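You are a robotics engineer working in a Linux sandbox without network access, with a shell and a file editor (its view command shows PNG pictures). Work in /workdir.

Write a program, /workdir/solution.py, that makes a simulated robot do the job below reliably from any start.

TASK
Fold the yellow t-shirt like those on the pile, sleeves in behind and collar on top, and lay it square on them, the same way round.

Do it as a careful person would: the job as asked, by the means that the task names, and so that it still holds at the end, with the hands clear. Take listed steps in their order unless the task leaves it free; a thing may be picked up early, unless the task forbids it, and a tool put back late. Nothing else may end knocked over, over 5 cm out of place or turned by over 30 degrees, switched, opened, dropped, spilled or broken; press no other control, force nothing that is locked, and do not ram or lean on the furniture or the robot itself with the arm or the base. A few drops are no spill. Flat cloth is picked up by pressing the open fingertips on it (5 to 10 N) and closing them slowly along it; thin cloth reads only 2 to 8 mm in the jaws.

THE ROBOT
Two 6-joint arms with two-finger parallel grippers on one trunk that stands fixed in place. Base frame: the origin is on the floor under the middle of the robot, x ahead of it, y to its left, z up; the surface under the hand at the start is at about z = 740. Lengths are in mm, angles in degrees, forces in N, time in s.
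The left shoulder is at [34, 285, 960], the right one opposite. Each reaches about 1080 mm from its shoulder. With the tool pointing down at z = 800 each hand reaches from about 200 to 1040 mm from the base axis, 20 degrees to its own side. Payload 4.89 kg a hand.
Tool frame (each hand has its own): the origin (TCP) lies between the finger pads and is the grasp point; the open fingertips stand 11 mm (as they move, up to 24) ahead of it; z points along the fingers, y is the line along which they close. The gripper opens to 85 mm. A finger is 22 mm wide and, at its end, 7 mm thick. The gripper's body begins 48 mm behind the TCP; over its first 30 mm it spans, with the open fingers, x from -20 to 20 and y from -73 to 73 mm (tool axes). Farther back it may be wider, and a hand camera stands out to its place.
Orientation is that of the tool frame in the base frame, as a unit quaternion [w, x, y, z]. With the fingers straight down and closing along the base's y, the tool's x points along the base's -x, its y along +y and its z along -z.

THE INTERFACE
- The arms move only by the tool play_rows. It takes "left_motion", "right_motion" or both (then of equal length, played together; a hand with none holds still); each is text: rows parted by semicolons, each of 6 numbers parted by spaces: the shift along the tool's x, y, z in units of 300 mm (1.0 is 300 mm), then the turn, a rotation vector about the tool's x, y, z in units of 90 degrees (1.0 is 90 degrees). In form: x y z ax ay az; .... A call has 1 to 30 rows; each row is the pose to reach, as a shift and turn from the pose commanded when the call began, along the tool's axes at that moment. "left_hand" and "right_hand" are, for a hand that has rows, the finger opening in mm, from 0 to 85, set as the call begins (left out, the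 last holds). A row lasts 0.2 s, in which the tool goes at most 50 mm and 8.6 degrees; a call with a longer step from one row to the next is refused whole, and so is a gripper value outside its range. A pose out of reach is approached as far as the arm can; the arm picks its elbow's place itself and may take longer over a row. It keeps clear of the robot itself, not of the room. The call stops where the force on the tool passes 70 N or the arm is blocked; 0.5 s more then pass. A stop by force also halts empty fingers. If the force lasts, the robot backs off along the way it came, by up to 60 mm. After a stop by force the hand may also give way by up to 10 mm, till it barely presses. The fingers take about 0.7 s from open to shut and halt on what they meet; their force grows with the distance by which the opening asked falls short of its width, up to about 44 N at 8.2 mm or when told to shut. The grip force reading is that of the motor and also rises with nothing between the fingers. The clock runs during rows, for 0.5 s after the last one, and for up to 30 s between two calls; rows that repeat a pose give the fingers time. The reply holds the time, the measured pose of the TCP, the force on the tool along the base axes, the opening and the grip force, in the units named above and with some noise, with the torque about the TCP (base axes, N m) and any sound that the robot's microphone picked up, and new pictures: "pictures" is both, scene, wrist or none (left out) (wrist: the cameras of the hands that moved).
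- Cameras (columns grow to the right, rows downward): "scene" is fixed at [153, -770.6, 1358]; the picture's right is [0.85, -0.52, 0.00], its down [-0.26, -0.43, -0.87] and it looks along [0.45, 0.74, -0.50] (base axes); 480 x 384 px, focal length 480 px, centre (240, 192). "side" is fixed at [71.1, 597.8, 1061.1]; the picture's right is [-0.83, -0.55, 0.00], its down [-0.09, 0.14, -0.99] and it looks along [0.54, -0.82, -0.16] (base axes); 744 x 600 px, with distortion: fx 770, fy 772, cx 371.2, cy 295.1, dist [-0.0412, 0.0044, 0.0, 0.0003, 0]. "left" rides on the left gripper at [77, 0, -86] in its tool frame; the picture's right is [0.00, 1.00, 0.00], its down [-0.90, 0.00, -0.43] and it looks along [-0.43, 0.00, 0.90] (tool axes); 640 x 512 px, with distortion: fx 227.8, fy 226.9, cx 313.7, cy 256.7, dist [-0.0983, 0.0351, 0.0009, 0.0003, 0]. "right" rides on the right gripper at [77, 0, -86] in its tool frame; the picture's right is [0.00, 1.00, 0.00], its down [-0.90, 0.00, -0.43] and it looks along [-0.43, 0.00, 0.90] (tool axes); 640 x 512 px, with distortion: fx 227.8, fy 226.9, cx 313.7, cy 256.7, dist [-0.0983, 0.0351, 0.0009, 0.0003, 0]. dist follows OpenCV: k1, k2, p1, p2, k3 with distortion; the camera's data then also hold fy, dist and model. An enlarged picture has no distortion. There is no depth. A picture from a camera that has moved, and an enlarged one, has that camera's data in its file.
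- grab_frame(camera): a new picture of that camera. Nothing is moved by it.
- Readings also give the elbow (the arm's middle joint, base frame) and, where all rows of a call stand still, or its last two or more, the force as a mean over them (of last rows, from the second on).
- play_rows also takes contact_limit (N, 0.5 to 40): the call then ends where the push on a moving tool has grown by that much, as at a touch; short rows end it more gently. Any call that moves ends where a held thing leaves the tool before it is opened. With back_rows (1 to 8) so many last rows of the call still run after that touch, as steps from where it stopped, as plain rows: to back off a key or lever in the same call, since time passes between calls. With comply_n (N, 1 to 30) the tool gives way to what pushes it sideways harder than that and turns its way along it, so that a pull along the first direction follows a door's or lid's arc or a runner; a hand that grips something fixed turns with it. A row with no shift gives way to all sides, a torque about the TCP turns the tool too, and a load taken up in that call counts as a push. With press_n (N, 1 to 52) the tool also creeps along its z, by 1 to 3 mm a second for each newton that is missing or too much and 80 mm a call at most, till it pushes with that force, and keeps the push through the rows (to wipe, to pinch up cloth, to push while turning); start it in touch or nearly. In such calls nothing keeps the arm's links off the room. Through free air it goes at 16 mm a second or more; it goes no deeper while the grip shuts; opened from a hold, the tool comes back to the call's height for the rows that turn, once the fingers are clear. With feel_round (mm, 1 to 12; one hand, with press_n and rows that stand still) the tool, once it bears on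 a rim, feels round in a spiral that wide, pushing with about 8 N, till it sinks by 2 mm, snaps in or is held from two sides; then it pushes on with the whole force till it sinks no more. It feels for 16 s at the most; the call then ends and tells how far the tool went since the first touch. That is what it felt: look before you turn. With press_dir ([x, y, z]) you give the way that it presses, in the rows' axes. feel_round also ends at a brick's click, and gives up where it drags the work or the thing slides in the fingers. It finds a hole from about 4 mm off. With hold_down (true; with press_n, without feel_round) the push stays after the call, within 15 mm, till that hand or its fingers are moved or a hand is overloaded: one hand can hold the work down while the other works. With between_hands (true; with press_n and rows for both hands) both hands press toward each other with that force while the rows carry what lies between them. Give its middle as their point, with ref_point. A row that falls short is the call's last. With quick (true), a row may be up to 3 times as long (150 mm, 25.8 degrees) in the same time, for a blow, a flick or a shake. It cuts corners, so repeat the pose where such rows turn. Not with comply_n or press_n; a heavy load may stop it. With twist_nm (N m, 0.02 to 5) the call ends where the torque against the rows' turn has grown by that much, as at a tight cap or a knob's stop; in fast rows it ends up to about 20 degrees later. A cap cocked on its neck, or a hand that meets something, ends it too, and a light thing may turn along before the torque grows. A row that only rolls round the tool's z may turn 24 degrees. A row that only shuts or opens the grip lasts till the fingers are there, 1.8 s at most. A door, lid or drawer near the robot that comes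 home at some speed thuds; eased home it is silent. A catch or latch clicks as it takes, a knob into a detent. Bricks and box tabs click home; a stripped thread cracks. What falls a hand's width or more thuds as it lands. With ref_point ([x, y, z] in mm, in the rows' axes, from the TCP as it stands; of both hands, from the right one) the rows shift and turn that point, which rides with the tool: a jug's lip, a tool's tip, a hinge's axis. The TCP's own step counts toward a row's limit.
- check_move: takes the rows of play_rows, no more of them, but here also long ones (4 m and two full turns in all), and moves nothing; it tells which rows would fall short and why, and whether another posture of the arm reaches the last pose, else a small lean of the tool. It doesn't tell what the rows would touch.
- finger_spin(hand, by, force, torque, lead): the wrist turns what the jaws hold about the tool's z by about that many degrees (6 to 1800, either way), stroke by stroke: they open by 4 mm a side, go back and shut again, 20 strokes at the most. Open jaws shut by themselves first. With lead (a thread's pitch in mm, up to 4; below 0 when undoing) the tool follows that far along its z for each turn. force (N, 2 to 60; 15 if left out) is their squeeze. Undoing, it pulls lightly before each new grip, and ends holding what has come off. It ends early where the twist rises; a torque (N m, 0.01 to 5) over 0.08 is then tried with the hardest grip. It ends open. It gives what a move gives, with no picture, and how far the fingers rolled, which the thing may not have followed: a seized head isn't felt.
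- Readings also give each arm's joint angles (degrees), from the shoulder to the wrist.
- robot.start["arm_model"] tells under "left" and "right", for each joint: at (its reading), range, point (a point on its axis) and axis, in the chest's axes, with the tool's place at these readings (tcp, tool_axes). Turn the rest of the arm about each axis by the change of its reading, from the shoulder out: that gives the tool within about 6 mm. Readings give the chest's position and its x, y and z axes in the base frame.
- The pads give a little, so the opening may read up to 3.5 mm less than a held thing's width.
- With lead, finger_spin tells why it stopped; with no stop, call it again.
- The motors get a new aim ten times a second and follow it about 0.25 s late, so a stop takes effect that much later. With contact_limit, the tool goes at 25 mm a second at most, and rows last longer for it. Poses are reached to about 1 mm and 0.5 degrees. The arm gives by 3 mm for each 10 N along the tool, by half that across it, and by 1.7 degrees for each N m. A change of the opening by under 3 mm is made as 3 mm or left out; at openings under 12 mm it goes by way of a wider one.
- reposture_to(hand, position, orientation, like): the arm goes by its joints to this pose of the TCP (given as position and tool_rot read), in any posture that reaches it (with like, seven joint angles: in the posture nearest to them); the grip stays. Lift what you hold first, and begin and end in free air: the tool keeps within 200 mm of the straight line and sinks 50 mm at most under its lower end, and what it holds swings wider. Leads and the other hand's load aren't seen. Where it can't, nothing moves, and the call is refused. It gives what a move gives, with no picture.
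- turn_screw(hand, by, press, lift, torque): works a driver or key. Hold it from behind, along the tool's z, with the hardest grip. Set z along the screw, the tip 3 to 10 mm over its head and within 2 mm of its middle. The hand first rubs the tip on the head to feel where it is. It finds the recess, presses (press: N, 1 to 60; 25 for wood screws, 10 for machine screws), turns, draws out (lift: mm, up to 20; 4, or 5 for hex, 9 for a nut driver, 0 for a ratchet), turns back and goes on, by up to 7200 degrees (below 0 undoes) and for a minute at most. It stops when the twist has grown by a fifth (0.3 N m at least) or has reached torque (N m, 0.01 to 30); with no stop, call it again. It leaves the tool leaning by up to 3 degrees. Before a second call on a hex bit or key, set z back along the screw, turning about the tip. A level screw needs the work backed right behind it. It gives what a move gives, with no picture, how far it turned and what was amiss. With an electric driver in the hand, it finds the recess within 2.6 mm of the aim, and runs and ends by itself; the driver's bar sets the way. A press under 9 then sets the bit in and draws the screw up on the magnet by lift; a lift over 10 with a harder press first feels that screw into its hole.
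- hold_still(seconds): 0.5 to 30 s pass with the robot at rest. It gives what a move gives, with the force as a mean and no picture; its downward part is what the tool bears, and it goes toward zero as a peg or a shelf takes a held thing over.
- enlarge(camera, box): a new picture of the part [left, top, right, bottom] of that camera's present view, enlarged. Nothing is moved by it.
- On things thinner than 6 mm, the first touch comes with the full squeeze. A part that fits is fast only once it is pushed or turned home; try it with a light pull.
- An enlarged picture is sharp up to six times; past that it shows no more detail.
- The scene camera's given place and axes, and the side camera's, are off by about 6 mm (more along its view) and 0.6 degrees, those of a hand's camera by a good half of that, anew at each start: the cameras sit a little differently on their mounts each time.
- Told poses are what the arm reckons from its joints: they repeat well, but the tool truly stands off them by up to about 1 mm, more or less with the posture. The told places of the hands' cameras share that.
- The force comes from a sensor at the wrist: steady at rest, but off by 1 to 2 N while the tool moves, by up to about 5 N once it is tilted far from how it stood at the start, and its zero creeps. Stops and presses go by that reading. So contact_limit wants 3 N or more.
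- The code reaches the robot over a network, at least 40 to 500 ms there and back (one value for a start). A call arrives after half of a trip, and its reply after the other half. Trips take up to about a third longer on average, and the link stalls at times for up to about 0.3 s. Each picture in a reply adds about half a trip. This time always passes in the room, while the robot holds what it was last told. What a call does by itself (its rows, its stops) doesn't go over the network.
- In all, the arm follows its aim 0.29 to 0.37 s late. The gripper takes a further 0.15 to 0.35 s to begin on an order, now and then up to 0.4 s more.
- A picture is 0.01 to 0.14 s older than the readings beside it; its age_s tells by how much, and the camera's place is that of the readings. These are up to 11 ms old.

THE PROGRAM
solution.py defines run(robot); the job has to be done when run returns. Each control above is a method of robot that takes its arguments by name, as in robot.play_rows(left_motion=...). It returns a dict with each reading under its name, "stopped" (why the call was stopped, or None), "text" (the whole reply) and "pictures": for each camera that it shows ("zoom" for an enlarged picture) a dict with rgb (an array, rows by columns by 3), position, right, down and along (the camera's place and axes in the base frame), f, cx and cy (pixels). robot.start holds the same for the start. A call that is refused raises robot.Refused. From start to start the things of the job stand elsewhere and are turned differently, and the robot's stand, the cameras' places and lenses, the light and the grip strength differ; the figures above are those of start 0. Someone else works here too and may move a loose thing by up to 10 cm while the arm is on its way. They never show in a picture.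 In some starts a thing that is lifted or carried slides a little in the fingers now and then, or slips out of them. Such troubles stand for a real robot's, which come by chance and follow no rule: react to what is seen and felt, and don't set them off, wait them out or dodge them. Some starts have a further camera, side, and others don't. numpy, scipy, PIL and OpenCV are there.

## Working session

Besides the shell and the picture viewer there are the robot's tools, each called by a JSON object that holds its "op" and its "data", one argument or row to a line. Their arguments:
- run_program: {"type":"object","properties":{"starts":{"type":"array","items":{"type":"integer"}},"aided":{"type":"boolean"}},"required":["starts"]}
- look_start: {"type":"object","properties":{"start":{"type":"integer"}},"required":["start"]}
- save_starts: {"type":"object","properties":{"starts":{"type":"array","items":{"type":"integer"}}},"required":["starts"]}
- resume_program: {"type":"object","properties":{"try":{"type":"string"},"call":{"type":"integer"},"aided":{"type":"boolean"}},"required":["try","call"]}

Start 0 reads:
clock: 0.0
left_position: [611.6, 176.6, 988.0]
left_tool_rot: [0.0, 0.0, 1.0, 0.0]
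left_contact_force: [0.0, 0.0, 0.0]
left_wrist_torque: [0.0, 0.0, 0.0]
left_opening: 85.3
left_grasp_force: 0.1
left_joint angles: [11.0, 16.5, 0.0, 94.0, 110.5, 90.0, 11.0]
left_elbow: [177.0, 389.9, 1368.1]
right_position: [635.3, -464.8, 987.5]
right_tool_rot: [0.0, 0.0, 1.0, 0.0]
right_contact_force: [0.0, 0.0, 0.0]
right_wrist_torque: [0.0, 0.0, 0.0]
right_opening: 85.3
right_grasp_force: 0.0
right_joint angles: [-17.9, 13.2, 0.0, 98.4, 111.5, 90.0, -17.8]
right_elbow: [154.9, -443.2, 1373.8]
chest position: [-0.1, 0.1, 959.9]
chest axes: [[1.0, 0.0, 0.0], [0.0, 1.0, 0.0], [0.0, 0.0, 1.0]]
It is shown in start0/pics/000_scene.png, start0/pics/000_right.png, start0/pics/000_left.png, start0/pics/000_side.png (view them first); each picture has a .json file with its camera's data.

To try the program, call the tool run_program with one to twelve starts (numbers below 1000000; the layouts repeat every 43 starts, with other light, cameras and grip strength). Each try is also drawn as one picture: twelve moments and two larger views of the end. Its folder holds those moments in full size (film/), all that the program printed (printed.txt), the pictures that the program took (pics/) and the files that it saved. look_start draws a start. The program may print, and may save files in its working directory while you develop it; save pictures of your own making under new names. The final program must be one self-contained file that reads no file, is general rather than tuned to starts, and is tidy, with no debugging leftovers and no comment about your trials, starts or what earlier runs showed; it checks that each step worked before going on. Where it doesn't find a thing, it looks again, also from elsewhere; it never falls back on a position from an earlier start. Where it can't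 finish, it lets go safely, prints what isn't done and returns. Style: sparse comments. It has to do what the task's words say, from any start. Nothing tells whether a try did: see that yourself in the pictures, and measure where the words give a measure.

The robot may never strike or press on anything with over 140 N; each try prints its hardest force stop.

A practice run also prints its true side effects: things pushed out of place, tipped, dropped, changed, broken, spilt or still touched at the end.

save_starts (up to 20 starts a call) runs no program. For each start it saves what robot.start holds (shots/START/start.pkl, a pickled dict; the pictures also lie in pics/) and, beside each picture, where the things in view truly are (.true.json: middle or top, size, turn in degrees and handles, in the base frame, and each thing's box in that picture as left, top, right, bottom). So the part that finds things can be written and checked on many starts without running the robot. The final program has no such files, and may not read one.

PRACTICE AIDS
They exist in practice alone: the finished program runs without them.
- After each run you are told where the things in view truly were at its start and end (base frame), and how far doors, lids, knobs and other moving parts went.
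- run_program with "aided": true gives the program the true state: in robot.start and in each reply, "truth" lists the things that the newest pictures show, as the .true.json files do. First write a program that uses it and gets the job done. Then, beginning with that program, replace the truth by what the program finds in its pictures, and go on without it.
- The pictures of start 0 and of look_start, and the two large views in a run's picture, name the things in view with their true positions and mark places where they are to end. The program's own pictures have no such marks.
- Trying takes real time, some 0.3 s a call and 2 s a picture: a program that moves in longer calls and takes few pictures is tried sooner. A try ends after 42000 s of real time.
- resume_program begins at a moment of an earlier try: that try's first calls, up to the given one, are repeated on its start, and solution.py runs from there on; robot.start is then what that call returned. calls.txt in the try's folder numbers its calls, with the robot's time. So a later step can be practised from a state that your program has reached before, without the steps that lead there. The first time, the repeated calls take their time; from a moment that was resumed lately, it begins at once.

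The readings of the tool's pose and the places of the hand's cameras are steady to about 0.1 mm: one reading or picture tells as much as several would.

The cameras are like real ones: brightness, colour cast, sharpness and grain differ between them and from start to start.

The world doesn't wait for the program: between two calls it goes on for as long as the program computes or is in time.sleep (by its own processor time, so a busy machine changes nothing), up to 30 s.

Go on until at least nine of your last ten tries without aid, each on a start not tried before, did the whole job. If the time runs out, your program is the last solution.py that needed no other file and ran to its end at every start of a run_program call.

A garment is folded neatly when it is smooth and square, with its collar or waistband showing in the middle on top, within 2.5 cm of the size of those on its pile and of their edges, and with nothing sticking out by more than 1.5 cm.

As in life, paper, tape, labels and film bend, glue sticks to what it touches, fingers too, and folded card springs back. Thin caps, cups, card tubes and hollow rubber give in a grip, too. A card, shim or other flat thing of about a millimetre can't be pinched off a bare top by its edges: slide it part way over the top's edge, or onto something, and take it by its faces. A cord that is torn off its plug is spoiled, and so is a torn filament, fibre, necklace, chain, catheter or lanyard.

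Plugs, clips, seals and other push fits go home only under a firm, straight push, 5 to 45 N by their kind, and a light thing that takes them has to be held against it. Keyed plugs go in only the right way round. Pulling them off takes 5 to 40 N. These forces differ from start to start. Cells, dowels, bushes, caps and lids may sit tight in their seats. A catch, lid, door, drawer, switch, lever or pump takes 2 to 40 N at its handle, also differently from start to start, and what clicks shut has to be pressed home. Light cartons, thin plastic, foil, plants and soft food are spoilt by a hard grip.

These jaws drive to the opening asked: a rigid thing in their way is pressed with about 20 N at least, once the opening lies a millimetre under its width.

```bash
cd /workdir && ls -laR . | head -50 && cat start0/pics/*.json && nproc && free -g && python3 -V
```

```text
.:
total 16
drwxr-xr-x  4 agent agent 4096 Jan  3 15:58 .
drwxr-xr-x 22 root  root  4096 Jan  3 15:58 ..
drwxr-xr-x  2 agent agent 4096 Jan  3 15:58 pics
drwxr-xr-x  3 agent agent 4096 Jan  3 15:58 start0

./pics:
total 8
drwxr-xr-x 2 agent agent 4096 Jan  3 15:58 .
drwxr-xr-x 4 agent agent 4096 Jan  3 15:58 ..

./start0:
total 12
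drwxr-xr-x 3 agent agent 4096 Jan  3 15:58 .
drwxr-xr-x 4 agent agent 4096 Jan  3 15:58 ..
drwxr-xr-x 2 agent agent 4096 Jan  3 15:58 pics

./start0/pics:
total 1640
drwxr-xr-x 2 agent agent   4096 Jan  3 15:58 .
drwxr-xr-x 3 agent agent   4096 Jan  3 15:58 ..
-rw-r--r-- 1 agent agent    272 Jan  1  1970 000_left.json
-rw-r--r-- 1 agent agent 433237 Jan  1  1970 000_left.png
-rw-r--r-- 1 agent agent    274 Jan  1  1970 000_right.json
-rw-r--r-- 1 agent agent 397295 Jan  1  1970 000_right.png
-rw-r--r-- 1 agent agent    197 Jan  1  1970 000_scene.json
-rw-r--r-- 1 agent agent 229964 Jan  1  1970 000_scene.png
-rw-r--r-- 1 agent agent    268 Jan  1  1970 000_side.json
-rw-r--r-- 1 agent agent 586497 Jan  1  1970 000_side.png
{"position": [533.9, 176.5, 1074.3], "right": [0.0001, 1.0, -0.0004], "down": [0.9031, 0.0001, 0.4295], "along": [0.4295, -0.0005, -0.9031], "f": 227.8, "cx": 313.7, "cy": 256.7, "fy": 226.9, "dist": [-0.0983, 0.0351, 0.0009, 0.0003, 0], "model": "radial", "age_s": 0.023}{"position": [558.2, -465.3, 1075.3], "right": [0.0004, 1.0, -0.0008], "down": [0.9037, -0.0001, 0.4281], "along": [0.4281, -0.0009, -0.9037], "f": 227.8, "cx": 313.7, "cy": 256.7, "fy": 226.9, "dist": [-0.0983, 0.0351, 0.0009, 0.0003, 0], "model": "radial", "age_s": 0.049}{"position": [153.0, -770.6, 1358.0], "right": [0.8548, -0.5189, 0.0], "down": [-0.2589, -0.4265, -0.8666], "along": [0.4497, 0.7408, -0.4989], "f": 479.9, "cx": 240.0, "cy": 192.0, "age_s": 0.043}{"position": [71.1, 597.8, 1061.1], "right": [-0.8349, -0.5504, 0.0], "down": [-0.09, 0.1365, -0.9865], "along": [0.543, -0.8237, -0.1635], "f": 770.0, "cx": 371.2, "cy": 295.1, "fy": 772.0, "dist": [-0.0412, 0.0044, 0.0, 0.0003, 0], "model": "radial", "age_s": 0.091}2
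               total        used        free      shared  buff/cache   available
Mem:               3           0           3           0           0           3
Swap:              0           0           0
Python 3.13.15
```

View /workdir/start0/pics/000_scene.png

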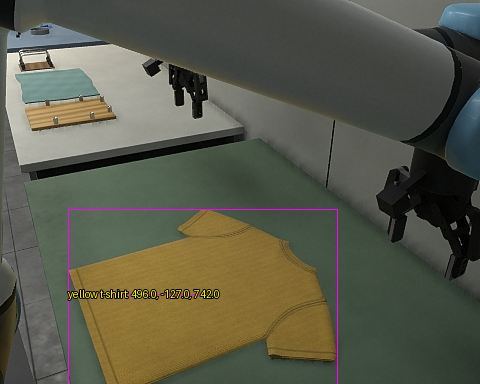

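View /workdir/start0/pics/000_right.png

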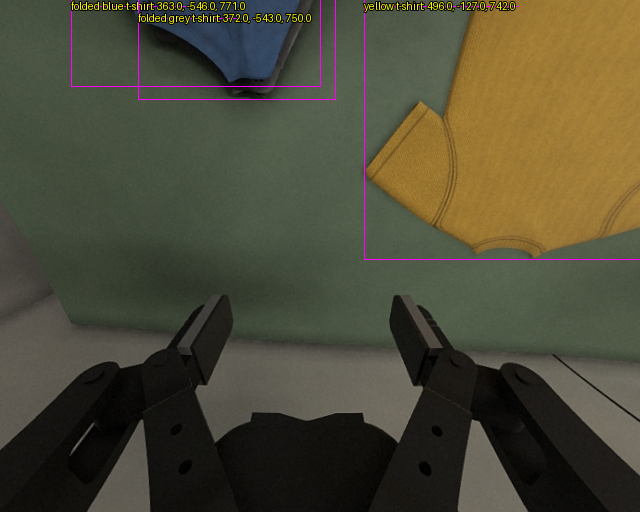

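View /workdir/start0/pics/000_left.png

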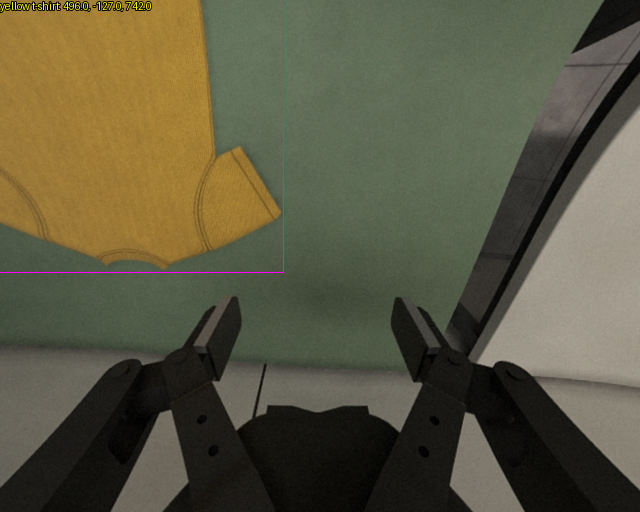

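View /workdir/start0/pics/000_side.png

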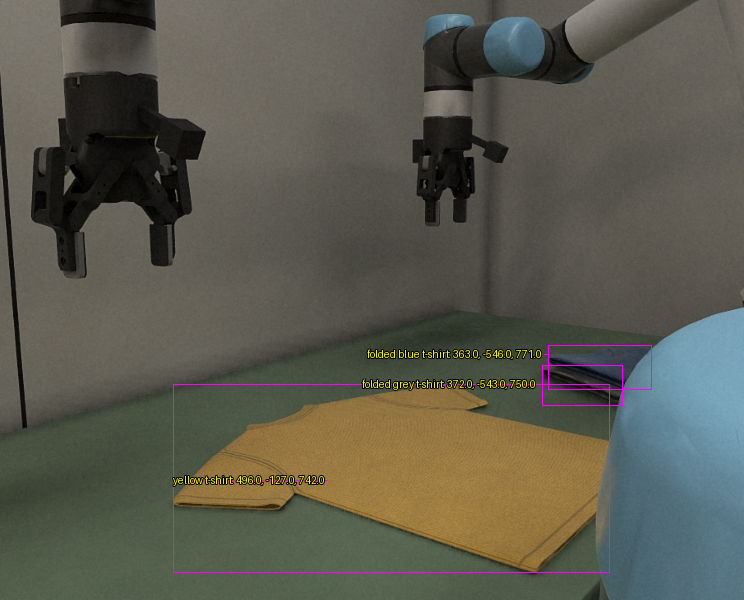

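{"op": "save_starts", "data": {
  "starts": [0,1,2,3,4,5,6,7,8,9,10,11,12,13,14,15,16,17,18,19]
}}

```text
shots/0: start.pkl, pics/000_scene.true.json, pics/000_right.true.json, pics/000_left.true.json, pics/000_side.true.json
shots/1: start.pkl, pics/000_scene.true.json, pics/000_right.true.json, pics/000_left.true.json, pics/000_side.true.json
shots/2: start.pkl, pics/000_scene.true.json, pics/000_right.true.json, pics/000_left.true.json, pics/000_side.true.json
shots/3: start.pkl, pics/000_scene.true.json, pics/000_right.true.json, pics/000_left.true.json, pics/000_side.true.json
shots/4: start.pkl, pics/000_scene.true.json, pics/000_right.true.json, pics/000_left.true.json, pics/000_side.true.json
shots/5: start.pkl, pics/000_scene.true.json, pics/000_right.true.json, pics/000_left.true.json, pics/000_side.true.json
shots/6: start.pkl, pics/000_scene.true.json, pics/000_right.true.json, pics/000_left.true.json, pics/000_side.true.json
shots/7: start.pkl, pics/000_scene.true.json, pics/000_right.true.json, pics/000_left.true.json, pics/000_side.true.json
shots/8: start.pkl, pics/000_scene.true.json, pics/000_right.true.json, pics/000_left.true.json, pics/000_side.true.json
shots/9: start.pkl, pics/000_scene.true.json, pics/000_right.true.json, pics/000_left.true.json, pics/000_side.true.json
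shots/10: start.pkl, pics/000_scene.true.json, pics/000_right.true.json, pics/000_left.true.json, pics/000_side.true.json
shots/11: start.pkl, pics/000_scene.true.json, pics/000_right.true.json, pics/000_left.true.json, pics/000_side.true.json
shots/12: start.pkl, pics/000_scene.true.json, pics/000_right.true.json, pics/000_left.true.json, pics/000_side.true.json
shots/13: start.pkl, pics/000_scene.true.json, pics/000_right.true.json, pics/000_left.true.json, pics/000_side.true.json
shots/14: start.pkl, pics/000_scene.true.json, pics/000_right.true.json, pics/000_left.true.json, pics/000_side.true.json
shots/15: start.pkl, pics/000_scene.true.json, pics/000_right.true.json, pics/000_left.true.json, pics/000_side.true.json
shots/16: start.pkl, pics/000_scene.true.json, pics/000_right.true.json, pics/000_left.true.json, pics/000_side.true.json
shots/17: start.pkl, pics/000_scene.true.json, pics/000_right.true.json, pics/000_left.true.json, pics/000_side.true.json
shots/18: start.pkl, pics/000_scene.true.json, pics/000_right.true.json, pics/000_left.true.json, pics/000_side.true.json
shots/19: start.pkl, pics/000_scene.true.json, pics/000_right.true.json, pics/000_left.true.json, pics/000_side.true.json
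```

```bash
cd /workdir && ls shots shots/0 shots/0/pics && cat shots/0/pics/*.true.json && python3 -c "
import pickle
s=pickle.load(open('shots/0/start.pkl','rb'))
for k,v in s.items():
    if k=='pictures':
        for c,p in v.items(): print(c,{a:(b if a!='rgb' else b.shape) for a,b in p.items()})
    else: print(k,repr(v))
"
```

```text
shots:
0
1
10
11
12
13
14
15
16
17
18
19
2
3
4
5
6
7
8
9

shots/0:
pics
start.pkl

shots/0/pics:
000_left.json
000_left.png
000_left.true.json
000_right.json
000_right.png
000_right.true.json
000_scene.json
000_scene.png
000_scene.true.json
000_side.json
000_side.png
000_side.true.json
{"time_s": 0.0, "things": [{"name": "yellow t-shirt", "centre": [496.0, -127.0, 742.0], "corners": [[276.0, 54.0, 742.0], [254.0, -278.0, 742.0], [594.0, -387.0, 743.0], [627.0, 117.0, 743.0]], "top_z": 748.0, "own_corners": [[254.0, -278.0, 742.0], [276.0, 54.0, 742.0], [627.0, 117.0, 743.0], [594.0, -387.0, 743.0]], "lies_open": 1.0, "neck": [698.0, -141.0, 742.0], "box": [-329, -255, 283, 272]}, {"name": "folded blue t-shirt", "centre": [363.0, -546.0, 771.0], "size": [189.0, 229.0, 21.0], "yaw": -122.0, "tilt": 0, "foot_top_z": [761.0, 782.0]}, {"name": "folded grey t-shirt", "centre": [372.0, -543.0, 750.0], "size": [189.0, 229.0, 21.0], "yaw": -124.0, "tilt": 0, "foot_top_z": [738.0, 762.0]}]}{"time_s": 0.0, "things": [{"name": "yellow t-shirt", "centre": [496.0, -127.0, 742.0], "corners": [[276.0, 54.0, 742.0], [254.0, -278.0, 742.0], [594.0, -387.0, 743.0], [627.0, 117.0, 743.0]], "top_z": 748.0, "own_corners": [[254.0, -278.0, 742.0], [276.0, 54.0, 742.0], [627.0, 117.0, 743.0], [594.0, -387.0, 743.0]], "lies_open": 1.0, "neck": [698.0, -141.0, 742.0], "box": [364, -255, 958, 259]}, {"name": "folded blue t-shirt", "centre": [363.0, -546.0, 771.0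], "size": [189.0, 229.0, 21.0], "yaw": -122.0, "tilt": 0, "foot_top_z": [761.0, 782.0], "box": [71, -91, 320, 86]}, {"name": "folded grey t-shirt", "centre": [372.0, -543.0, 750.0], "size": [189.0, 229.0, 21.0], "yaw": -124.0, "tilt": 0, "foot_top_z": [738.0, 762.0], "box": [138, -75, 335, 99]}]}{"time_s": 0.0, "things": [{"name": "yellow t-shirt", "centre": [496.0, -127.0, 742.0], "corners": [[276.0, 54.0, 742.0], [254.0, -278.0, 742.0], [594.0, -387.0, 743.0], [627.0, 117.0, 743.0]], "top_z": 748.0, "own_corners": [[254.0, -278.0, 742.0], [276.0, 54.0, 742.0], [627.0, 117.0, 743.0], [594.0, -387.0, 743.0]], "lies_open": 1.0, "neck": [698.0, -141.0, 742.0], "box": [68, 209, 337, 384]}, {"name": "folded blue t-shirt", "centre": [363.0, -546.0, 771.0], "size": [189.0, 229.0, 21.0], "yaw": -122.0, "tilt": 0, "foot_top_z": [761.0, 782.0]}, {"name": "folded grey t-shirt", "centre": [372.0, -543.0, 750.0], "size": [189.0, 229.0, 21.0], "yaw": -124.0, "tilt": 0, "foot_top_z": [738.0, 762.0]}]}{"time_s": 0.0, "things": [{"name": "yellow t-shirt", "centre": [496.0, -127.0, 742.0], "corners": [[276.0, 54.0, 742.0], [254.0, -278.0, 742.0], [594.0, -387.0, 743.0], [627.0, 117.0, 743.0]], "top_z": 748.0, "own_corners": [[254.0, -278.0, 742.0], [276.0, 54.0, 742.0], [627.0, 117.0, 743.0], [594.0, -387.0, 743.0]], "lies_open": 1.0, "neck": [698.0, -141.0, 742.0], "box": [173, 384, 609, 572]}, {"name": "folded blue t-shirt", "centre": [363.0, -546.0, 771.0], "size": [189.0, 229.0, 21.0], "yaw": -122.0, "tilt": 0, "foot_top_z": [761.0, 782.0], "box": [548, 345, 651, 389]}, {"name": "folded grey t-shirt", "centre": [372.0, -543.0, 750.0], "size": [189.0, 229.0, 21.0], "yaw": -124.0, "tilt": 0, "foot_top_z": [738.0, 762.0], "box": [542, 365, 622, 405]}]}stopped None
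text 'clock: 0.0\nleft_position: [611.6, 176.6, 988.0]\nleft_tool_rot: [0.0, 0.0, 1.0, 0.0]\nleft_contact_force: [0.0, 0.0, 0.0]\nleft_wrist_torque: [0.0, 0.0, 0.0]\nleft_opening: 85.3\nleft_grasp_force: 0.1\nleft_joint angles: [11.0, 16.5, 0.0, 94.0, 110.5, 90.0, 11.0]\nleft_elbow: [177.0, 389.9, 1368.1]\nright_position: [635.3, -464.8, 987.5]\nright_tool_rot: [0.0, 0.0, 1.0, 0.0]\nright_contact_force: [0.0, 0.0, 0.0]\nright_wrist_torque: [0.0, 0.0, 0.0]\nright_opening: 85.3\nright_grasp_force: 0.0\nright_joint angles: [-17.9, 13.2, 0.0, 98.4, 111.5, 90.0, -17.8]\nright_elbow: [154.9, -443.2, 1373.8]\nchest position: [-0.1, 0.1, 959.9]\nchest axes: [[1.0, 0.0, 0.0], [0.0, 1.0, 0.0], [0.0, 0.0, 1.0]]'
clock 0.0
left_position [611.6, 176.6, 988.0]
left_tool_rot [0.0, 0.0, 1.0, 0.0]
left_contact_force [0.0, 0.0, 0.0]
left_wrist_torque [0.0, 0.0, 0.0]
left_opening 85.3
left_grasp_force 0.1
left_joint angles [11.0, 16.5, 0.0, 94.0, 110.5, 90.0, 11.0]
left_elbow [177.0, 389.9, 1368.1]
right_position [635.3, -464.8, 987.5]
right_tool_rot [0.0, 0.0, 1.0, 0.0]
right_contact_force [0.0, 0.0, 0.0]
right_wrist_torque [0.0, 0.0, 0.0]
right_opening 85.3
right_grasp_force 0.0
right_joint angles [-17.9, 13.2, 0.0, 98.4, 111.5, 90.0, -17.8]
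right_elbow [154.9, -443.2, 1373.8]
chest position [-0.1, 0.1, 959.9]
chest axes [[1.0, 0.0, 0.0], [0.0, 1.0, 0.0], [0.0, 0.0, 1.0]]
scene {'position': array([ 153. , -770.6, 1358. ]), 'right': array([ 0.8548, -0.5189,  0.    ]), 'down': array([-0.2589, -0.4265, -0.8666]), 'along': array([ 0.4497,  0.7408, -0.4989]), 'f': 479.9, 'cx': 240.0, 'cy': 192.0, 'age_s': 0.043, 'rgb': (384, 480, 3)}
right {'position': array([ 558.2, -465.3, 1075.3]), 'right': array([ 4.e-04,  1.e+00, -8.e-04]), 'down': array([ 9.037e-01, -1.000e-04,  4.281e-01]), 'along': array([ 4.281e-01, -9.000e-04, -9.037e-01]), 'f': 227.8, 'cx': 313.7, 'cy': 256.7, 'fy': 226.9, 'dist': array([-0.0983,  0.0351,  0.0009,  0.0003,  0.    ]), 'model': 'radial', 'age_s': 0.049, 'rgb': (512, 640, 3)}
left {'position': array([ 533.9,  176.5, 1074.3]), 'right': array([ 1.e-04,  1.e+00, -4.e-04]), 'down': array([9.031e-01, 1.000e-04, 4.295e-01]), 'along': array([ 4.295e-01, -5.000e-04, -9.031e-01]), 'f': 227.8, 'cx': 313.7, 'cy': 256.7, 'fy': 226.9, 'dist': array([-0.0983,  0.0351,  0.0009,  0.0003,  0.    ]), 'model': 'radial', 'age_s': 0.023, 'rgb': (512, 640, 3)}
side {'position': array([  71.1,  597.8, 1061.1]), 'right': array([-0.8349, -0.5504,  0.    ]), 'down': array([-0.09  ,  0.1365, -0.9865]), 'along': array([ 0.543 , -0.8237, -0.1635]), 'f': 770.0, 'cx': 371.2, 'cy': 295.1, 'fy': 772.0, 'dist': array([-0.0412,  0.0044,  0.    ,  0.0003,  0.    ]), 'model': 'radial', 'age_s': 0.091, 'rgb': (600, 744, 3)}
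arm_model {'left': {'at': [10.99, 16.5, 0.0, 94.02, 110.54, 90.02, 10.96], 'range': [[-170.0, 170.0], [-95.0, 112.0], [0.0, 0.0], [2.0, 164.0], [-66.0, 273.0], [-170.0, 170.0], [-175.0, 175.0]], 'point': [[60.0, 420.0, 0.0], [33.7, 284.5, 0.0], [33.7, 284.5, 0.0], [177.2, 390.1, 407.5], [537.6, 320.1, 270.1], [513.4, 195.5, 270.1], [611.6, 176.4, 170.2]], 'axis': [[0.0, 0.0, -1.0], [0.1906, 0.9817, 0.0], [0.0, 0.0, 0.0], [0.1906, 0.9817, 0.0], [-0.1906, -0.9817, 0.0], [0.9817, -0.1906, 0.0004], [-0.0005, -0.0003, 1.0]], 'slides': [False, False, False, False, False, False, False], 'tcp': [611.6, 176.5, 28.1], 'tool_axes': [[-1.0, 0.0004, -0.0005], [0.0004, 1.0, 0.0003], [0.0005, 0.0003, -1.0]]}, 'right': {'at': [-17.87, 13.2, 0.0, 98.37, 111.52, 90.01, -17.82], 'range': [[-170.0, 170.0], [-95.0, 112.0], [0.0, 0.0], [2.0, 164.0], [-66.0, 273.0], [-170.0, 170.0], [-175.0, 175.0]], 'point': [[60.0, -420.0, 0.0], [102.3, -288.7, 0.0], [102.3, -288.7, 0.0], [154.5, -443.1, 413.8], [501.5, -555.0, 269.7], [540.5, -434.1, 269.7], [635.6, -464.8, 169.6]], 'axis': [[0.0, 0.0, 1.0], [0.3068, 0.9518, 0.0], [0.0, 0.0, 0.0], [0.3068, 0.9518, 0.0], [-0.3068, -0.9518, 0.0], [-0.9518, 0.3068, 0.0007], [-0.0008, 0.0, -1.0]], 'slides': [False, False, False, False, False, False, False], 'tcp': [635.4, -464.8, 27.6], 'tool_axes': [[-1.0, 0.0008, 0.0008], [0.0008, 1.0, 0.0], [-0.0008, 0.0, -1.0]]}}
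```

{"op": "save_starts", "data": {
  "starts": [20,21,22,23,24,25,26,27,28,29]
}}

```text
shots/20: start.pkl, pics/000_scene.true.json, pics/000_right.true.json, pics/000_left.true.json, pics/000_side.true.json
shots/21: start.pkl, pics/000_scene.true.json, pics/000_right.true.json, pics/000_left.true.json, pics/000_side.true.json
shots/22: start.pkl, pics/000_scene.true.json, pics/000_right.true.json, pics/000_left.true.json, pics/000_side.true.json
shots/23: start.pkl, pics/000_scene.true.json, pics/000_right.true.json, pics/000_left.true.json, pics/000_side.true.json
shots/24: start.pkl, pics/000_scene.true.json, pics/000_right.true.json, pics/000_left.true.json, pics/000_side.true.json
shots/25: start.pkl, pics/000_scene.true.json, pics/000_right.true.json, pics/000_left.true.json, pics/000_side.true.json
shots/26: start.pkl, pics/000_scene.true.json, pics/000_right.true.json, pics/000_left.true.json, pics/000_side.true.json
shots/27: start.pkl, pics/000_scene.true.json, pics/000_right.true.json, pics/000_left.true.json, pics/000_side.true.json
shots/28: start.pkl, pics/000_scene.true.json, pics/000_right.true.json, pics/000_left.true.json, pics/000_side.true.json
shots/29: start.pkl, pics/000_scene.true.json, pics/000_right.true.json, pics/000_left.true.json, pics/000_side.true.json
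```

```bash
cd /workdir && cat > summ.py <<'E'
import pickle,json,glob,numpy as np
for i in range(30):
    s=pickle.load(open(f'shots/{i}/start.pkl','rb'))
    th={}
    for f in glob.glob(f'shots/{i}/pics/*.true.json'):
        for t in json.load(open(f))['things']: th[t['name']]=t
    print(i,list(s['pictures']),s['left_position'],s['right_position'],s['left_tool_rot'],s['right_tool_rot'],s['chest position'])
    for n,t in th.items():
        if 'own_corners' in t:
            c=np.array(t['own_corners']);nk=np.array(t['neck']);h=(c[0]+c[1])/2
            print('   ',n,t['centre'],'hemw %.0f len %.0f span %.0f dir %.0f'%(np.linalg.norm(c[0]-c[1]),np.linalg.norm(nk-h),np.linalg.norm(c[2]-c[3]),np.degrees(np.arctan2(*(nk-h)[1::-1]))),t['top_z'],t['lies_open'],'hem',h)
        else: print('   ',n,{k:v for k,v in t.items() if k not in('name','box')})
E
python3 summ.py
```

```text
0 ['scene', 'right', 'left', 'side'] [611.6, 176.6, 988.0] [635.3, -464.8, 987.5] [0.0, 0.0, 1.0, 0.0] [0.0, 0.0, 1.0, 0.0] [-0.1, 0.1, 959.9]
    yellow t-shirt [496.0, -127.0, 742.0] hemw 333 len 434 span 505 dir -4 748.0 1.0 hem [ 265. -112.  742.]
    folded blue t-shirt {'centre': [363.0, -546.0, 771.0], 'size': [189.0, 229.0, 21.0], 'yaw': -122.0, 'tilt': 0, 'foot_top_z': [761.0, 782.0]}
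    folded grey t-shirt {'centre': [372.0, -543.0, 750.0], 'size': [189.0, 229.0, 21.0], 'yaw': -124.0, 'tilt': 0, 'foot_top_z': [738.0, 762.0]}
1 ['scene', 'right', 'left', 'side'] [654.7, 359.2, 1001.3] [551.5, -99.5, 1041.2] [0.0, 0.0, 1.0, 0.0] [0.001, 0.0, 1.0, 0.001] [-0.0, -0.0, 960.1]
    yellow t-shirt [561.0, 61.0, 742.0] hemw 333 len 435 span 504 dir 8 748.0 1.0 hem [331.  31. 742.]
    folded blue t-shirt {'centre': [548.0, -412.0, 771.0], 'size': [189.0, 229.0, 21.0], 'yaw': -105.0, 'tilt': 0, 'foot_top_z': [761.0, 782.0]}
    folded grey t-shirt {'centre': [557.0, -413.0, 750.0], 'size': [189.0, 229.0, 21.0], 'yaw': -108.0, 'tilt': 0, 'foot_top_z': [738.0, 762.0]}
2 ['scene', 'right', 'left', 'side'] [552.6, 96.7, 975.1] [567.0, -386.1, 1059.5] [0.0, -0.001, 1.0, 0.0] [0.0, 0.0, 1.0, 0.0] [0.1, -0.0, 960.0]
    yellow t-shirt [594.0, -41.0, 742.0] hemw 333 len 434 span 505 dir -15 749.0 1.0 hem [370.5  18.  742. ]
    folded blue t-shirt {'centre': [437.0, -464.0, 771.0], 'size': [189.0, 229.0, 21.0], 'yaw': -85.0, 'tilt': 0, 'foot_top_z': [761.0, 782.0]}
    folded grey t-shirt {'centre': [449.0, -454.0, 750.0], 'size': [189.0, 229.0, 21.0], 'yaw': -88.0, 'tilt': 0, 'foot_top_z': [738.0, 762.0]}
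3 ['scene', 'right', 'left', 'side'] [653.4, 392.8, 1013.8] [549.8, -109.9, 1070.1] [0.001, 0.001, 1.0, 0.0] [0.001, 0.0, 1.0, 0.0] [-0.1, 0.0, 959.9]
    yellow t-shirt [551.0, 34.0, 742.0] hemw 333 len 434 span 505 dir 9 748.0 1.0 hem [322.   -1.5 742. ]
    folded blue t-shirt {'centre': [597.0, -353.0, 771.0], 'size': [189.0, 229.0, 21.0], 'yaw': -118.0, 'tilt': 0, 'foot_top_z': [761.0, 782.0]}
    folded grey t-shirt {'centre': [605.0, -351.0, 750.0], 'size': [189.0, 229.0, 21.0], 'yaw': -121.0, 'tilt': 0, 'foot_top_z': [738.0, 762.0]}
4 ['scene', 'right', 'left', 'side'] [540.3, 150.7, 1080.6] [523.1, -321.9, 992.6] [0.001, -0.001, 1.0, 0.0] [0.0, 0.001, 1.0, 0.0] [0.0, 0.1, 960.0]
    yellow t-shirt [546.0, -40.0, 742.0] hemw 333 len 434 span 505 dir 6 748.0 1.0 hem [315.5 -64.5 742. ]
    folded blue t-shirt {'centre': [404.0, -566.0, 771.0], 'size': [189.0, 229.0, 21.0], 'yaw': -97.0, 'tilt': 0, 'foot_top_z': [761.0, 782.0]}
    folded grey t-shirt {'centre': [414.0, -569.0, 750.0], 'size': [189.0, 229.0, 21.0], 'yaw': -99.0, 'tilt': 0, 'foot_top_z': [738.0, 762.0]}
5 ['scene', 'right', 'left', 'side'] [509.5, 233.8, 1003.0] [530.5, -180.8, 1004.2] [-0.001, -0.001, 1.0, 0.0] [0.0, 0.0, 1.0, 0.0] [0.1, 0.1, 959.9]
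    yellow t-shirt [684.0, 58.0, 742.0] hemw 332 len 435 span 505 dir 27 748.0 1.0 hem [477.5 -47.  742. ]
    folded blue t-shirt {'centre': [559.0, -441.0, 771.0], 'size': [189.0, 229.0, 21.0], 'yaw': -73.0, 'tilt': 0, 'foot_top_z': [761.0, 782.0]}
    folded grey t-shirt {'centre': [568.0, -428.0, 750.0], 'size': [189.0, 229.0, 21.0], 'yaw': -75.0, 'tilt': 0, 'foot_top_z': [738.0, 762.0]}
6 ['scene', 'right', 'left', 'side'] [601.8, 312.3, 1027.0] [627.1, -193.6, 1075.6] [0.0, 0.0, 1.0, 0.0] [0.0, -0.001, 1.0, -0.001] [-0.0, -0.0, 960.1]
    yellow t-shirt [674.0, 49.0, 742.0] hemw 333 len 434 span 504 dir 6 748.0 1.0 hem [443.5  23.5 742. ]
    folded blue t-shirt {'centre': [557.0, -422.0, 771.0], 'size': [189.0, 229.0, 21.0], 'yaw': -107.0, 'tilt': 0, 'foot_top_z': [761.0, 782.0]}
    folded grey t-shirt {'centre': [566.0, -420.0, 750.0], 'size': [189.0, 229.0, 21.0], 'yaw': -110.0, 'tilt': 0, 'foot_top_z': [738.0, 762.0]}
7 ['scene', 'right', 'left', 'side'] [647.6, 283.4, 992.1] [517.2, -216.6, 1049.8] [0.0, 0.0, 1.0, 0.0] [0.0, 0.0, 1.0, 0.0] [0.2, 0.1, 960.1]
    yellow t-shirt [669.0, -69.0, 742.0] hemw 333 len 434 span 504 dir 5 748.0 1.0 hem [438.5 -90.  742. ]
    folded blue t-shirt {'centre': [680.0, -445.0, 771.0], 'size': [189.0, 229.0, 21.0], 'yaw': -67.0, 'tilt': 0, 'foot_top_z': [761.0, 782.0]}
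    folded grey t-shirt {'centre': [688.0, -435.0, 750.0], 'size': [189.0, 229.0, 21.0], 'yaw': -70.0, 'tilt': 0, 'foot_top_z': [738.0, 762.0]}
8 ['scene', 'right', 'left', 'side'] [669.2, 288.9, 986.5] [712.7, -353.5, 1034.2] [0.0, 0.0, 1.0, 0.0] [0.0, 0.0, 1.0, 0.0] [-0.2, -0.1, 960.1]
    yellow t-shirt [576.0, 52.0, 742.0] hemw 333 len 435 span 505 dir 5 749.0 1.0 hem [345.   29.5 742. ]
    folded blue t-shirt {'centre': [493.0, -484.0, 771.0], 'size': [189.0, 229.0, 21.0], 'yaw': -75.0, 'tilt': 0, 'foot_top_z': [761.0, 782.0]}
    folded grey t-shirt {'centre': [502.0, -477.0, 750.0], 'size': [189.0, 229.0, 21.0], 'yaw': -77.0, 'tilt': 0, 'foot_top_z': [738.0, 762.0]}
9 ['scene', 'right', 'left', 'side'] [666.7, 192.0, 1045.1] [582.5, -329.0, 1009.4] [0.0, 0.0, 1.0, 0.0] [0.0, 0.0, 1.0, 0.0] [0.1, -0.1, 959.9]
    yellow t-shirt [540.0, -65.0, 742.0] hemw 333 len 434 span 502 dir -9 748.0 1.0 hem [310.5 -28.5 742. ]
    folded blue t-shirt {'centre': [473.0, -469.0, 771.0], 'size': [189.0, 229.0, 21.0], 'yaw': -117.0, 'tilt': 0, 'foot_top_z': [761.0, 782.0]}
    folded grey t-shirt {'centre': [481.0, -465.0, 750.0], 'size': [189.0, 229.0, 21.0], 'yaw': -120.0, 'tilt': 0, 'foot_top_z': [738.0, 762.0]}
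10 ['scene', 'right', 'left', 'side'] [549.9, 109.8, 1071.1] [470.8, -377.7, 1041.1] [0.0, 0.0, 1.0, 0.0] [0.001, 0.0, 1.0, 0.0] [0.0, -0.1, 960.0]
    yellow t-shirt [533.0, -178.0, 742.0] hemw 333 len 435 span 505 dir -8 748.0 1.0 hem [ 303.5 -146.   742. ]
    folded blue t-shirt {'centre': [516.0, -609.0, 771.0], 'size': [189.0, 229.0, 21.0], 'yaw': -71.0, 'tilt': 0, 'foot_top_z': [761.0, 782.0]}
    folded grey t-shirt {'centre': [524.0, -604.0, 750.0], 'size': [189.0, 229.0, 21.0], 'yaw': -73.0, 'tilt': 0, 'foot_top_z': [738.0, 762.0]}
11 ['scene', 'right', 'left', 'side'] [533.9, 171.0, 1048.9] [577.6, -431.5, 1029.9] [0.0, 0.0, 1.0, 0.0] [0.0, 0.0, 1.0, 0.0] [0.0, 0.0, 959.9]
    yellow t-shirt [522.0, -49.0, 742.0] hemw 333 len 435 span 504 dir -12 749.0 1.0 hem [294.5  -2.  742. ]
    folded blue t-shirt {'centre': [524.0, -505.0, 771.0], 'size': [189.0, 229.0, 21.0], 'yaw': -108.0, 'tilt': 0, 'foot_top_z': [761.0, 782.0]}
    folded grey t-shirt {'centre': [534.0, -505.0, 750.0], 'size': [189.0, 229.0, 21.0], 'yaw': -110.0, 'tilt': 0, 'foot_top_z': [738.0, 762.0]}
12 ['scene', 'right', 'left', 'side'] [581.7, 147.6, 1082.0] [593.3, -261.3, 973.4] [0.0, 0.0, 1.0, -0.001] [0.0, 0.0, 1.0, 0.0] [0.1, -0.1, 960.0]
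    yellow t-shirt [549.0, 24.0, 742.0] hemw 333 len 435 span 504 dir 4 749.0 1.0 hem [317.5   8.  742. ]
    folded blue t-shirt {'centre': [436.0, -453.0, 771.0], 'size': [189.0, 229.0, 21.0], 'yaw': -110.0, 'tilt': 0, 'foot_top_z': [761.0, 782.0]}
    folded grey t-shirt {'centre': [445.0, -449.0, 750.0], 'size': [189.0, 229.0, 21.0], 'yaw': -113.0, 'tilt': 0, 'foot_top_z': [738.0, 762.0]}
13 ['scene', 'right', 'left', 'side'] [532.1, 177.4, 1081.2] [711.1, -349.9, 1035.1] [0.001, 0.0, 1.0, 0.0] [0.001, 0.001, 1.0, -0.001] [-0.1, 0.1, 960.2]
    yellow t-shirt [524.0, -53.0, 742.0] hemw 332 len 434 span 504 dir -8 749.0 1.0 hem [295.  -19.5 742. ]
    folded blue t-shirt {'centre': [455.0, -407.0, 771.0], 'size': [189.0, 229.0, 21.0], 'yaw': -75.0, 'tilt': 0, 'foot_top_z': [761.0, 782.0]}
    folded grey t-shirt {'centre': [465.0, -399.0, 750.0], 'size': [189.0, 229.0, 21.0], 'yaw': -78.0, 'tilt': 0, 'foot_top_z': [738.0, 762.0]}
14 ['scene', 'right', 'left', 'side'] [630.2, 280.8, 1076.4] [657.8, -249.0, 1051.9] [0.0, 0.0, 1.0, 0.0] [0.0, 0.0, 1.0, 0.0] [0.1, -0.2, 960.0]
    yellow t-shirt [598.0, 34.0, 742.0] hemw 333 len 433 span 501 dir -5 750.0 1.0 hem [367.5  55.  742. ]
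    folded blue t-shirt {'centre': [604.0, -394.0, 771.0], 'size': [189.0, 229.0, 21.0], 'yaw': -92.0, 'tilt': 0, 'foot_top_z': [761.0, 782.0]}
    folded grey t-shirt {'centre': [614.0, -391.0, 750.0], 'size': [189.0, 229.0, 21.0], 'yaw': -94.0, 'tilt': 0, 'foot_top_z': [738.0, 762.0]}
15 ['scene', 'right', 'left', 'side'] [533.7, 323.2, 1075.0] [564.6, -207.5, 1074.2] [0.0, 0.0, 1.0, 0.0] [0.0, 0.0, 1.0, 0.0] [-0.2, 0.1, 960.1]
    yellow t-shirt [698.0, 112.0, 742.0] hemw 332 len 435 span 504 dir -5 748.0 1.0 hem [467.  133.5 742. ]
    folded blue t-shirt {'centre': [541.0, -356.0, 771.0], 'size': [189.0, 229.0, 21.0], 'yaw': -103.0, 'tilt': 0, 'foot_top_z': [761.0, 782.0]}
    folded grey t-shirt {'centre': [551.0, -358.0, 750.0], 'size': [189.0, 229.0, 21.0], 'yaw': -106.0, 'tilt': 0, 'foot_top_z': [738.0, 762.0]}
16 ['scene', 'right', 'left', 'side'] [543.0, 135.2, 1073.5] [591.4, -389.4, 1056.1] [-0.001, -0.001, 1.0, 0.0] [0.0, 0.0, 1.0, 0.0] [-0.1, -0.1, 960.2]
    yellow t-shirt [566.0, -70.0, 742.0] hemw 333 len 434 span 505 dir -4 748.0 1.0 hem [334.5 -55.  742. ]
    folded blue t-shirt {'centre': [365.0, -429.0, 771.0], 'size': [189.0, 229.0, 21.0], 'yaw': -89.0, 'tilt': 0, 'foot_top_z': [761.0, 782.0]}
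    folded grey t-shirt {'centre': [378.0, -420.0, 750.0], 'size': [189.0, 229.0, 21.0], 'yaw': -92.0, 'tilt': 0, 'foot_top_z': [738.0, 762.0]}
17 ['scene', 'right', 'left', 'side'] [627.0, 233.3, 1076.7] [664.4, -224.6, 1025.2] [0.001, 0.0, 1.0, 0.0] [0.0, 0.0, 1.0, 0.0] [-0.0, 0.1, 960.1]
    yellow t-shirt [502.0, 41.0, 742.0] hemw 333 len 434 span 505 dir 3 748.0 1.0 hem [271.  27. 742.]
    folded blue t-shirt {'centre': [435.0, -502.0, 771.0], 'size': [189.0, 229.0, 21.0], 'yaw': -113.0, 'tilt': 0, 'foot_top_z': [761.0, 782.0]}
    folded grey t-shirt {'centre': [444.0, -497.0, 750.0], 'size': [189.0, 229.0, 21.0], 'yaw': -116.0, 'tilt': 0, 'foot_top_z': [738.0, 762.0]}
18 ['scene', 'right', 'left', 'side'] [538.1, 157.3, 1061.1] [599.4, -294.1, 1025.9] [0.0, 0.0, 1.0, 0.0] [0.0, 0.0, 1.0, 0.0] [0.0, 0.2, 959.9]
    yellow t-shirt [621.0, 43.0, 742.0] hemw 334 len 435 span 504 dir 12 749.0 1.0 hem [394.5  -7.  742. ]
    folded blue t-shirt {'centre': [568.0, -432.0, 771.0], 'size': [189.0, 229.0, 21.0], 'yaw': -64.0, 'tilt': 0, 'foot_top_z': [761.0, 782.0]}
    folded grey t-shirt {'centre': [575.0, -423.0, 750.0], 'size': [189.0, 229.0, 21.0], 'yaw': -67.0, 'tilt': 0, 'foot_top_z': [738.0, 762.0]}
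19 ['scene', 'right', 'left', 'side'] [543.3, 137.8, 1005.4] [612.1, -340.1, 1062.2] [0.0, 0.0, 1.0, 0.0] [0.001, -0.001, 1.0, 0.0] [0.0, -0.1, 960.2]
    yellow t-shirt [536.0, -22.0, 742.0] hemw 333 len 434 span 505 dir -9 748.0 1.0 hem [307.5  13.5 742. ]
    folded blue t-shirt {'centre': [462.0, -532.0, 771.0], 'size': [189.0, 229.0, 21.0], 'yaw': -99.0, 'tilt': 0, 'foot_top_z': [761.0, 782.0]}
    folded grey t-shirt {'centre': [472.0, -536.0, 750.0], 'size': [189.0, 229.0, 21.0], 'yaw': -102.0, 'tilt': 0, 'foot_top_z': [738.0, 762.0]}
20 ['scene', 'right', 'left', 'side'] [660.9, 201.2, 1037.6] [630.8, -322.7, 1068.9] [0.0, 0.0, 1.0, 0.0] [0.0, 0.0, 1.0, 0.0] [0.1, -0.1, 959.9]
    yellow t-shirt [593.0, -4.0, 742.0] hemw 333 len 435 span 505 dir 10 748.0 1.0 hem [365. -44. 742.]
    folded blue t-shirt {'centre': [509.0, -400.0, 771.0], 'size': [189.0, 229.0, 21.0], 'yaw': -89.0, 'tilt': 0, 'foot_top_z': [761.0, 782.0]}
    folded grey t-shirt {'centre': [522.0, -393.0, 750.0], 'size': [189.0, 229.0, 21.0], 'yaw': -91.0, 'tilt': 0, 'foot_top_z': [738.0, 762.0]}
21 ['scene', 'right', 'left', 'side'] [703.9, 206.2, 989.1] [527.0, -191.4, 1032.0] [0.0, 0.001, 1.0, 0.0] [0.0, 0.0, 1.0, 0.0] [-0.1, -0.0, 960.1]
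    yellow t-shirt [600.0, -8.0, 742.0] hemw 333 len 435 span 505 dir -14 748.0 1.0 hem [375.5  50.  742. ]
    folded blue t-shirt {'centre': [402.0, -502.0, 771.0], 'size': [189.0, 229.0, 21.0], 'yaw': -101.0, 'tilt': 0, 'foot_top_z': [761.0, 782.0]}
    folded grey t-shirt {'centre': [411.0, -505.0, 750.0], 'size': [189.0, 229.0, 21.0], 'yaw': -104.0, 'tilt': 0, 'foot_top_z': [738.0, 762.0]}
22 ['scene', 'right', 'left', 'side'] [643.4, 484.1, 1030.4] [558.5, -46.3, 1019.4] [0.0, 0.0, 1.0, 0.0] [0.0, 0.0, 1.0, 0.0] [0.2, 0.1, 960.1]
    yellow t-shirt [625.0, 218.0, 742.0] hemw 332 len 434 span 505 dir 21 748.0 1.0 hem [408. 135. 742.]
    folded blue t-shirt {'centre': [616.0, -327.0, 771.0], 'size': [189.0, 229.0, 21.0], 'yaw': -93.0, 'tilt': 0, 'foot_top_z': [761.0, 782.0]}
    folded grey t-shirt {'centre': [626.0, -329.0, 750.0], 'size': [189.0, 229.0, 21.0], 'yaw': -95.0, 'tilt': 0, 'foot_top_z': [738.0, 762.0]}
23 ['scene', 'right', 'left', 'side'] [681.2, 339.7, 1022.0] [639.4, -116.4, 992.2] [0.0, 0.001, 1.0, 0.0] [0.0, 0.002, 1.0, -0.001] [-0.0, -0.0, 960.0]
    yellow t-shirt [553.0, 45.0, 742.0] hemw 333 len 434 span 504 dir 8 748.0 1.0 hem [323.5  14.  742. ]
    folded blue t-shirt {'centre': [456.0, -339.0, 771.0], 'size': [189.0, 229.0, 21.0], 'yaw': -67.0, 'tilt': 0, 'foot_top_z': [761.0, 782.0]}
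    folded grey t-shirt {'centre': [463.0, -335.0, 750.0], 'size': [189.0, 229.0, 21.0], 'yaw': -69.0, 'tilt': 0, 'foot_top_z': [738.0, 762.0]}
24 ['scene', 'right', 'left', 'side'] [538.4, 402.5, 983.3] [669.3, -184.6, 1021.1] [0.0, 0.0, 1.0, 0.0] [0.0, 0.0, 1.0, 0.0] [0.1, -0.2, 960.1]
    yellow t-shirt [667.0, 120.0, 742.0] hemw 333 len 434 span 504 dir 18 748.0 1.0 hem [447.5  47.  742. ]
    folded blue t-shirt {'centre': [579.0, -401.0, 771.0], 'size': [189.0, 229.0, 21.0], 'yaw': -91.0, 'tilt': 0, 'foot_top_z': [761.0, 782.0]}
    folded grey t-shirt {'centre': [590.0, -398.0, 750.0], 'size': [189.0, 229.0, 21.0], 'yaw': -93.0, 'tilt': 0, 'foot_top_z': [738.0, 762.0]}
25 ['scene', 'right', 'left', 'side'] [573.8, 238.1, 1033.1] [658.1, -223.3, 1012.0] [0.0, 0.001, 1.0, 0.0] [0.0, 0.001, 1.0, 0.0] [0.2, -0.3, 960.0]
    yellow t-shirt [584.0, 30.0, 742.0] hemw 333 len 434 span 505 dir 19 748.0 1.0 hem [365.  -44.5 742. ]
    folded blue t-shirt {'centre': [584.0, -426.0, 771.0], 'size': [189.0, 229.0, 21.0], 'yaw': -99.0, 'tilt': 0, 'foot_top_z': [761.0, 782.0]}
    folded grey t-shirt {'centre': [594.0, -428.0, 750.0], 'size': [189.0, 229.0, 21.0], 'yaw': -101.0, 'tilt': 0, 'foot_top_z': [738.0, 762.0]}
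26 ['scene', 'right', 'left', 'side'] [679.3, 257.6, 1035.3] [672.2, -277.1, 996.1] [-0.001, 0.0, 1.0, 0.0] [0.0, 0.0, 1.0, 0.0] [0.0, 0.1, 960.0]
    yellow t-shirt [588.0, -32.0, 742.0] hemw 333 len 434 span 505 dir 3 749.0 1.0 hem [356.  -42.5 742. ]
    folded blue t-shirt {'centre': [648.0, -449.0, 771.0], 'size': [189.0, 229.0, 21.0], 'yaw': -116.0, 'tilt': 0, 'foot_top_z': [761.0, 782.0]}
    folded grey t-shirt {'centre': [657.0, -445.0, 750.0], 'size': [189.0, 229.0, 21.0], 'yaw': -119.0, 'tilt': 0, 'foot_top_z': [738.0, 762.0]}
27 ['scene', 'right', 'left', 'side'] [665.2, 326.7, 996.4] [604.9, -170.1, 986.0] [0.0, -0.001, 1.0, 0.0] [0.0, 0.0, 1.0, 0.0] [0.0, 0.1, 960.2]
    yellow t-shirt [625.0, 42.0, 742.0] hemw 333 len 435 span 505 dir -17 748.0 1.0 hem [403.  108.5 742. ]
    folded blue t-shirt {'centre': [622.0, -362.0, 771.0], 'size': [189.0, 229.0, 21.0], 'yaw': -76.0, 'tilt': 0, 'foot_top_z': [761.0, 782.0]}
    folded grey t-shirt {'centre': [632.0, -349.0, 750.0], 'size': [189.0, 229.0, 21.0], 'yaw': -78.0, 'tilt': 0, 'foot_top_z': [738.0, 762.0]}
28 ['scene', 'right', 'left', 'side'] [629.0, 227.2, 1069.1] [696.5, -317.7, 1003.7] [0.0, 0.0, 1.0, 0.0] [0.0, 0.002, 1.0, 0.002] [-0.0, -0.1, 960.1]
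    yellow t-shirt [625.0, -3.0, 742.0] hemw 333 len 435 span 505 dir 16 748.0 1.0 hem [402.5 -67.  742. ]
    folded blue t-shirt {'centre': [411.0, -460.0, 771.0], 'size': [189.0, 229.0, 21.0], 'yaw': -91.0, 'tilt': 0, 'foot_top_z': [761.0, 782.0]}
    folded grey t-shirt {'centre': [424.0, -454.0, 750.0], 'size': [189.0, 229.0, 21.0], 'yaw': -93.0, 'tilt': 0, 'foot_top_z': [738.0, 762.0]}
29 ['scene', 'right', 'left', 'side'] [635.0, 254.8, 995.1] [541.5, -328.5, 1037.1] [0.0, 0.0, 1.0, 0.0] [-0.001, 0.0, 1.0, 0.0] [-0.0, 0.0, 960.1]
    yellow t-shirt [603.0, -46.0, 742.0] hemw 333 len 434 span 504 dir 21 749.0 1.0 hem [ 385.5 -128.   742. ]
    folded blue t-shirt {'centre': [565.0, -503.0, 771.0], 'size': [189.0, 229.0, 21.0], 'yaw': -61.0, 'tilt': 0, 'foot_top_z': [761.0, 782.0]}
    folded grey t-shirt {'centre': [571.0, -498.0, 750.0], 'size': [189.0, 229.0, 21.0], 'yaw': -63.0, 'tilt': 0, 'foot_top_z': [738.0, 762.0]}
```

```bash
cd /workdir && cat > mont.py <<'E'
import pickle,numpy as np,cv2,sys
def mont(ids,cam,name,cols=4,w=480):
    ims=[]
    for i in ids:
        s=pickle.load(open(f'shots/{i}/start.pkl','rb'))
        im=s['pictures'][cam]['rgb'][:,:,::-1].copy()
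        im=cv2.resize(im,(w,int(w*0.8)),interpolation=cv2.INTER_AREA)
        cv2.putText(im,str(i),(5,20),0,0.7,(255,255,255),2)
        ims.append(im)
    while len(ims)%cols: ims.append(np.zeros_like(ims[0]))
    cv2.imwrite(name,np.vstack([np.hstack(ims[k:k+cols]) for k in range(0,len(ims),cols)]))
mont(range(1,21),'scene','/tmp/m_scene.png',5,384)
mont(range(1,21),'right','/tmp/m_right.png',5,384)
E
python3 mont.py
```

```text
(no output)
```

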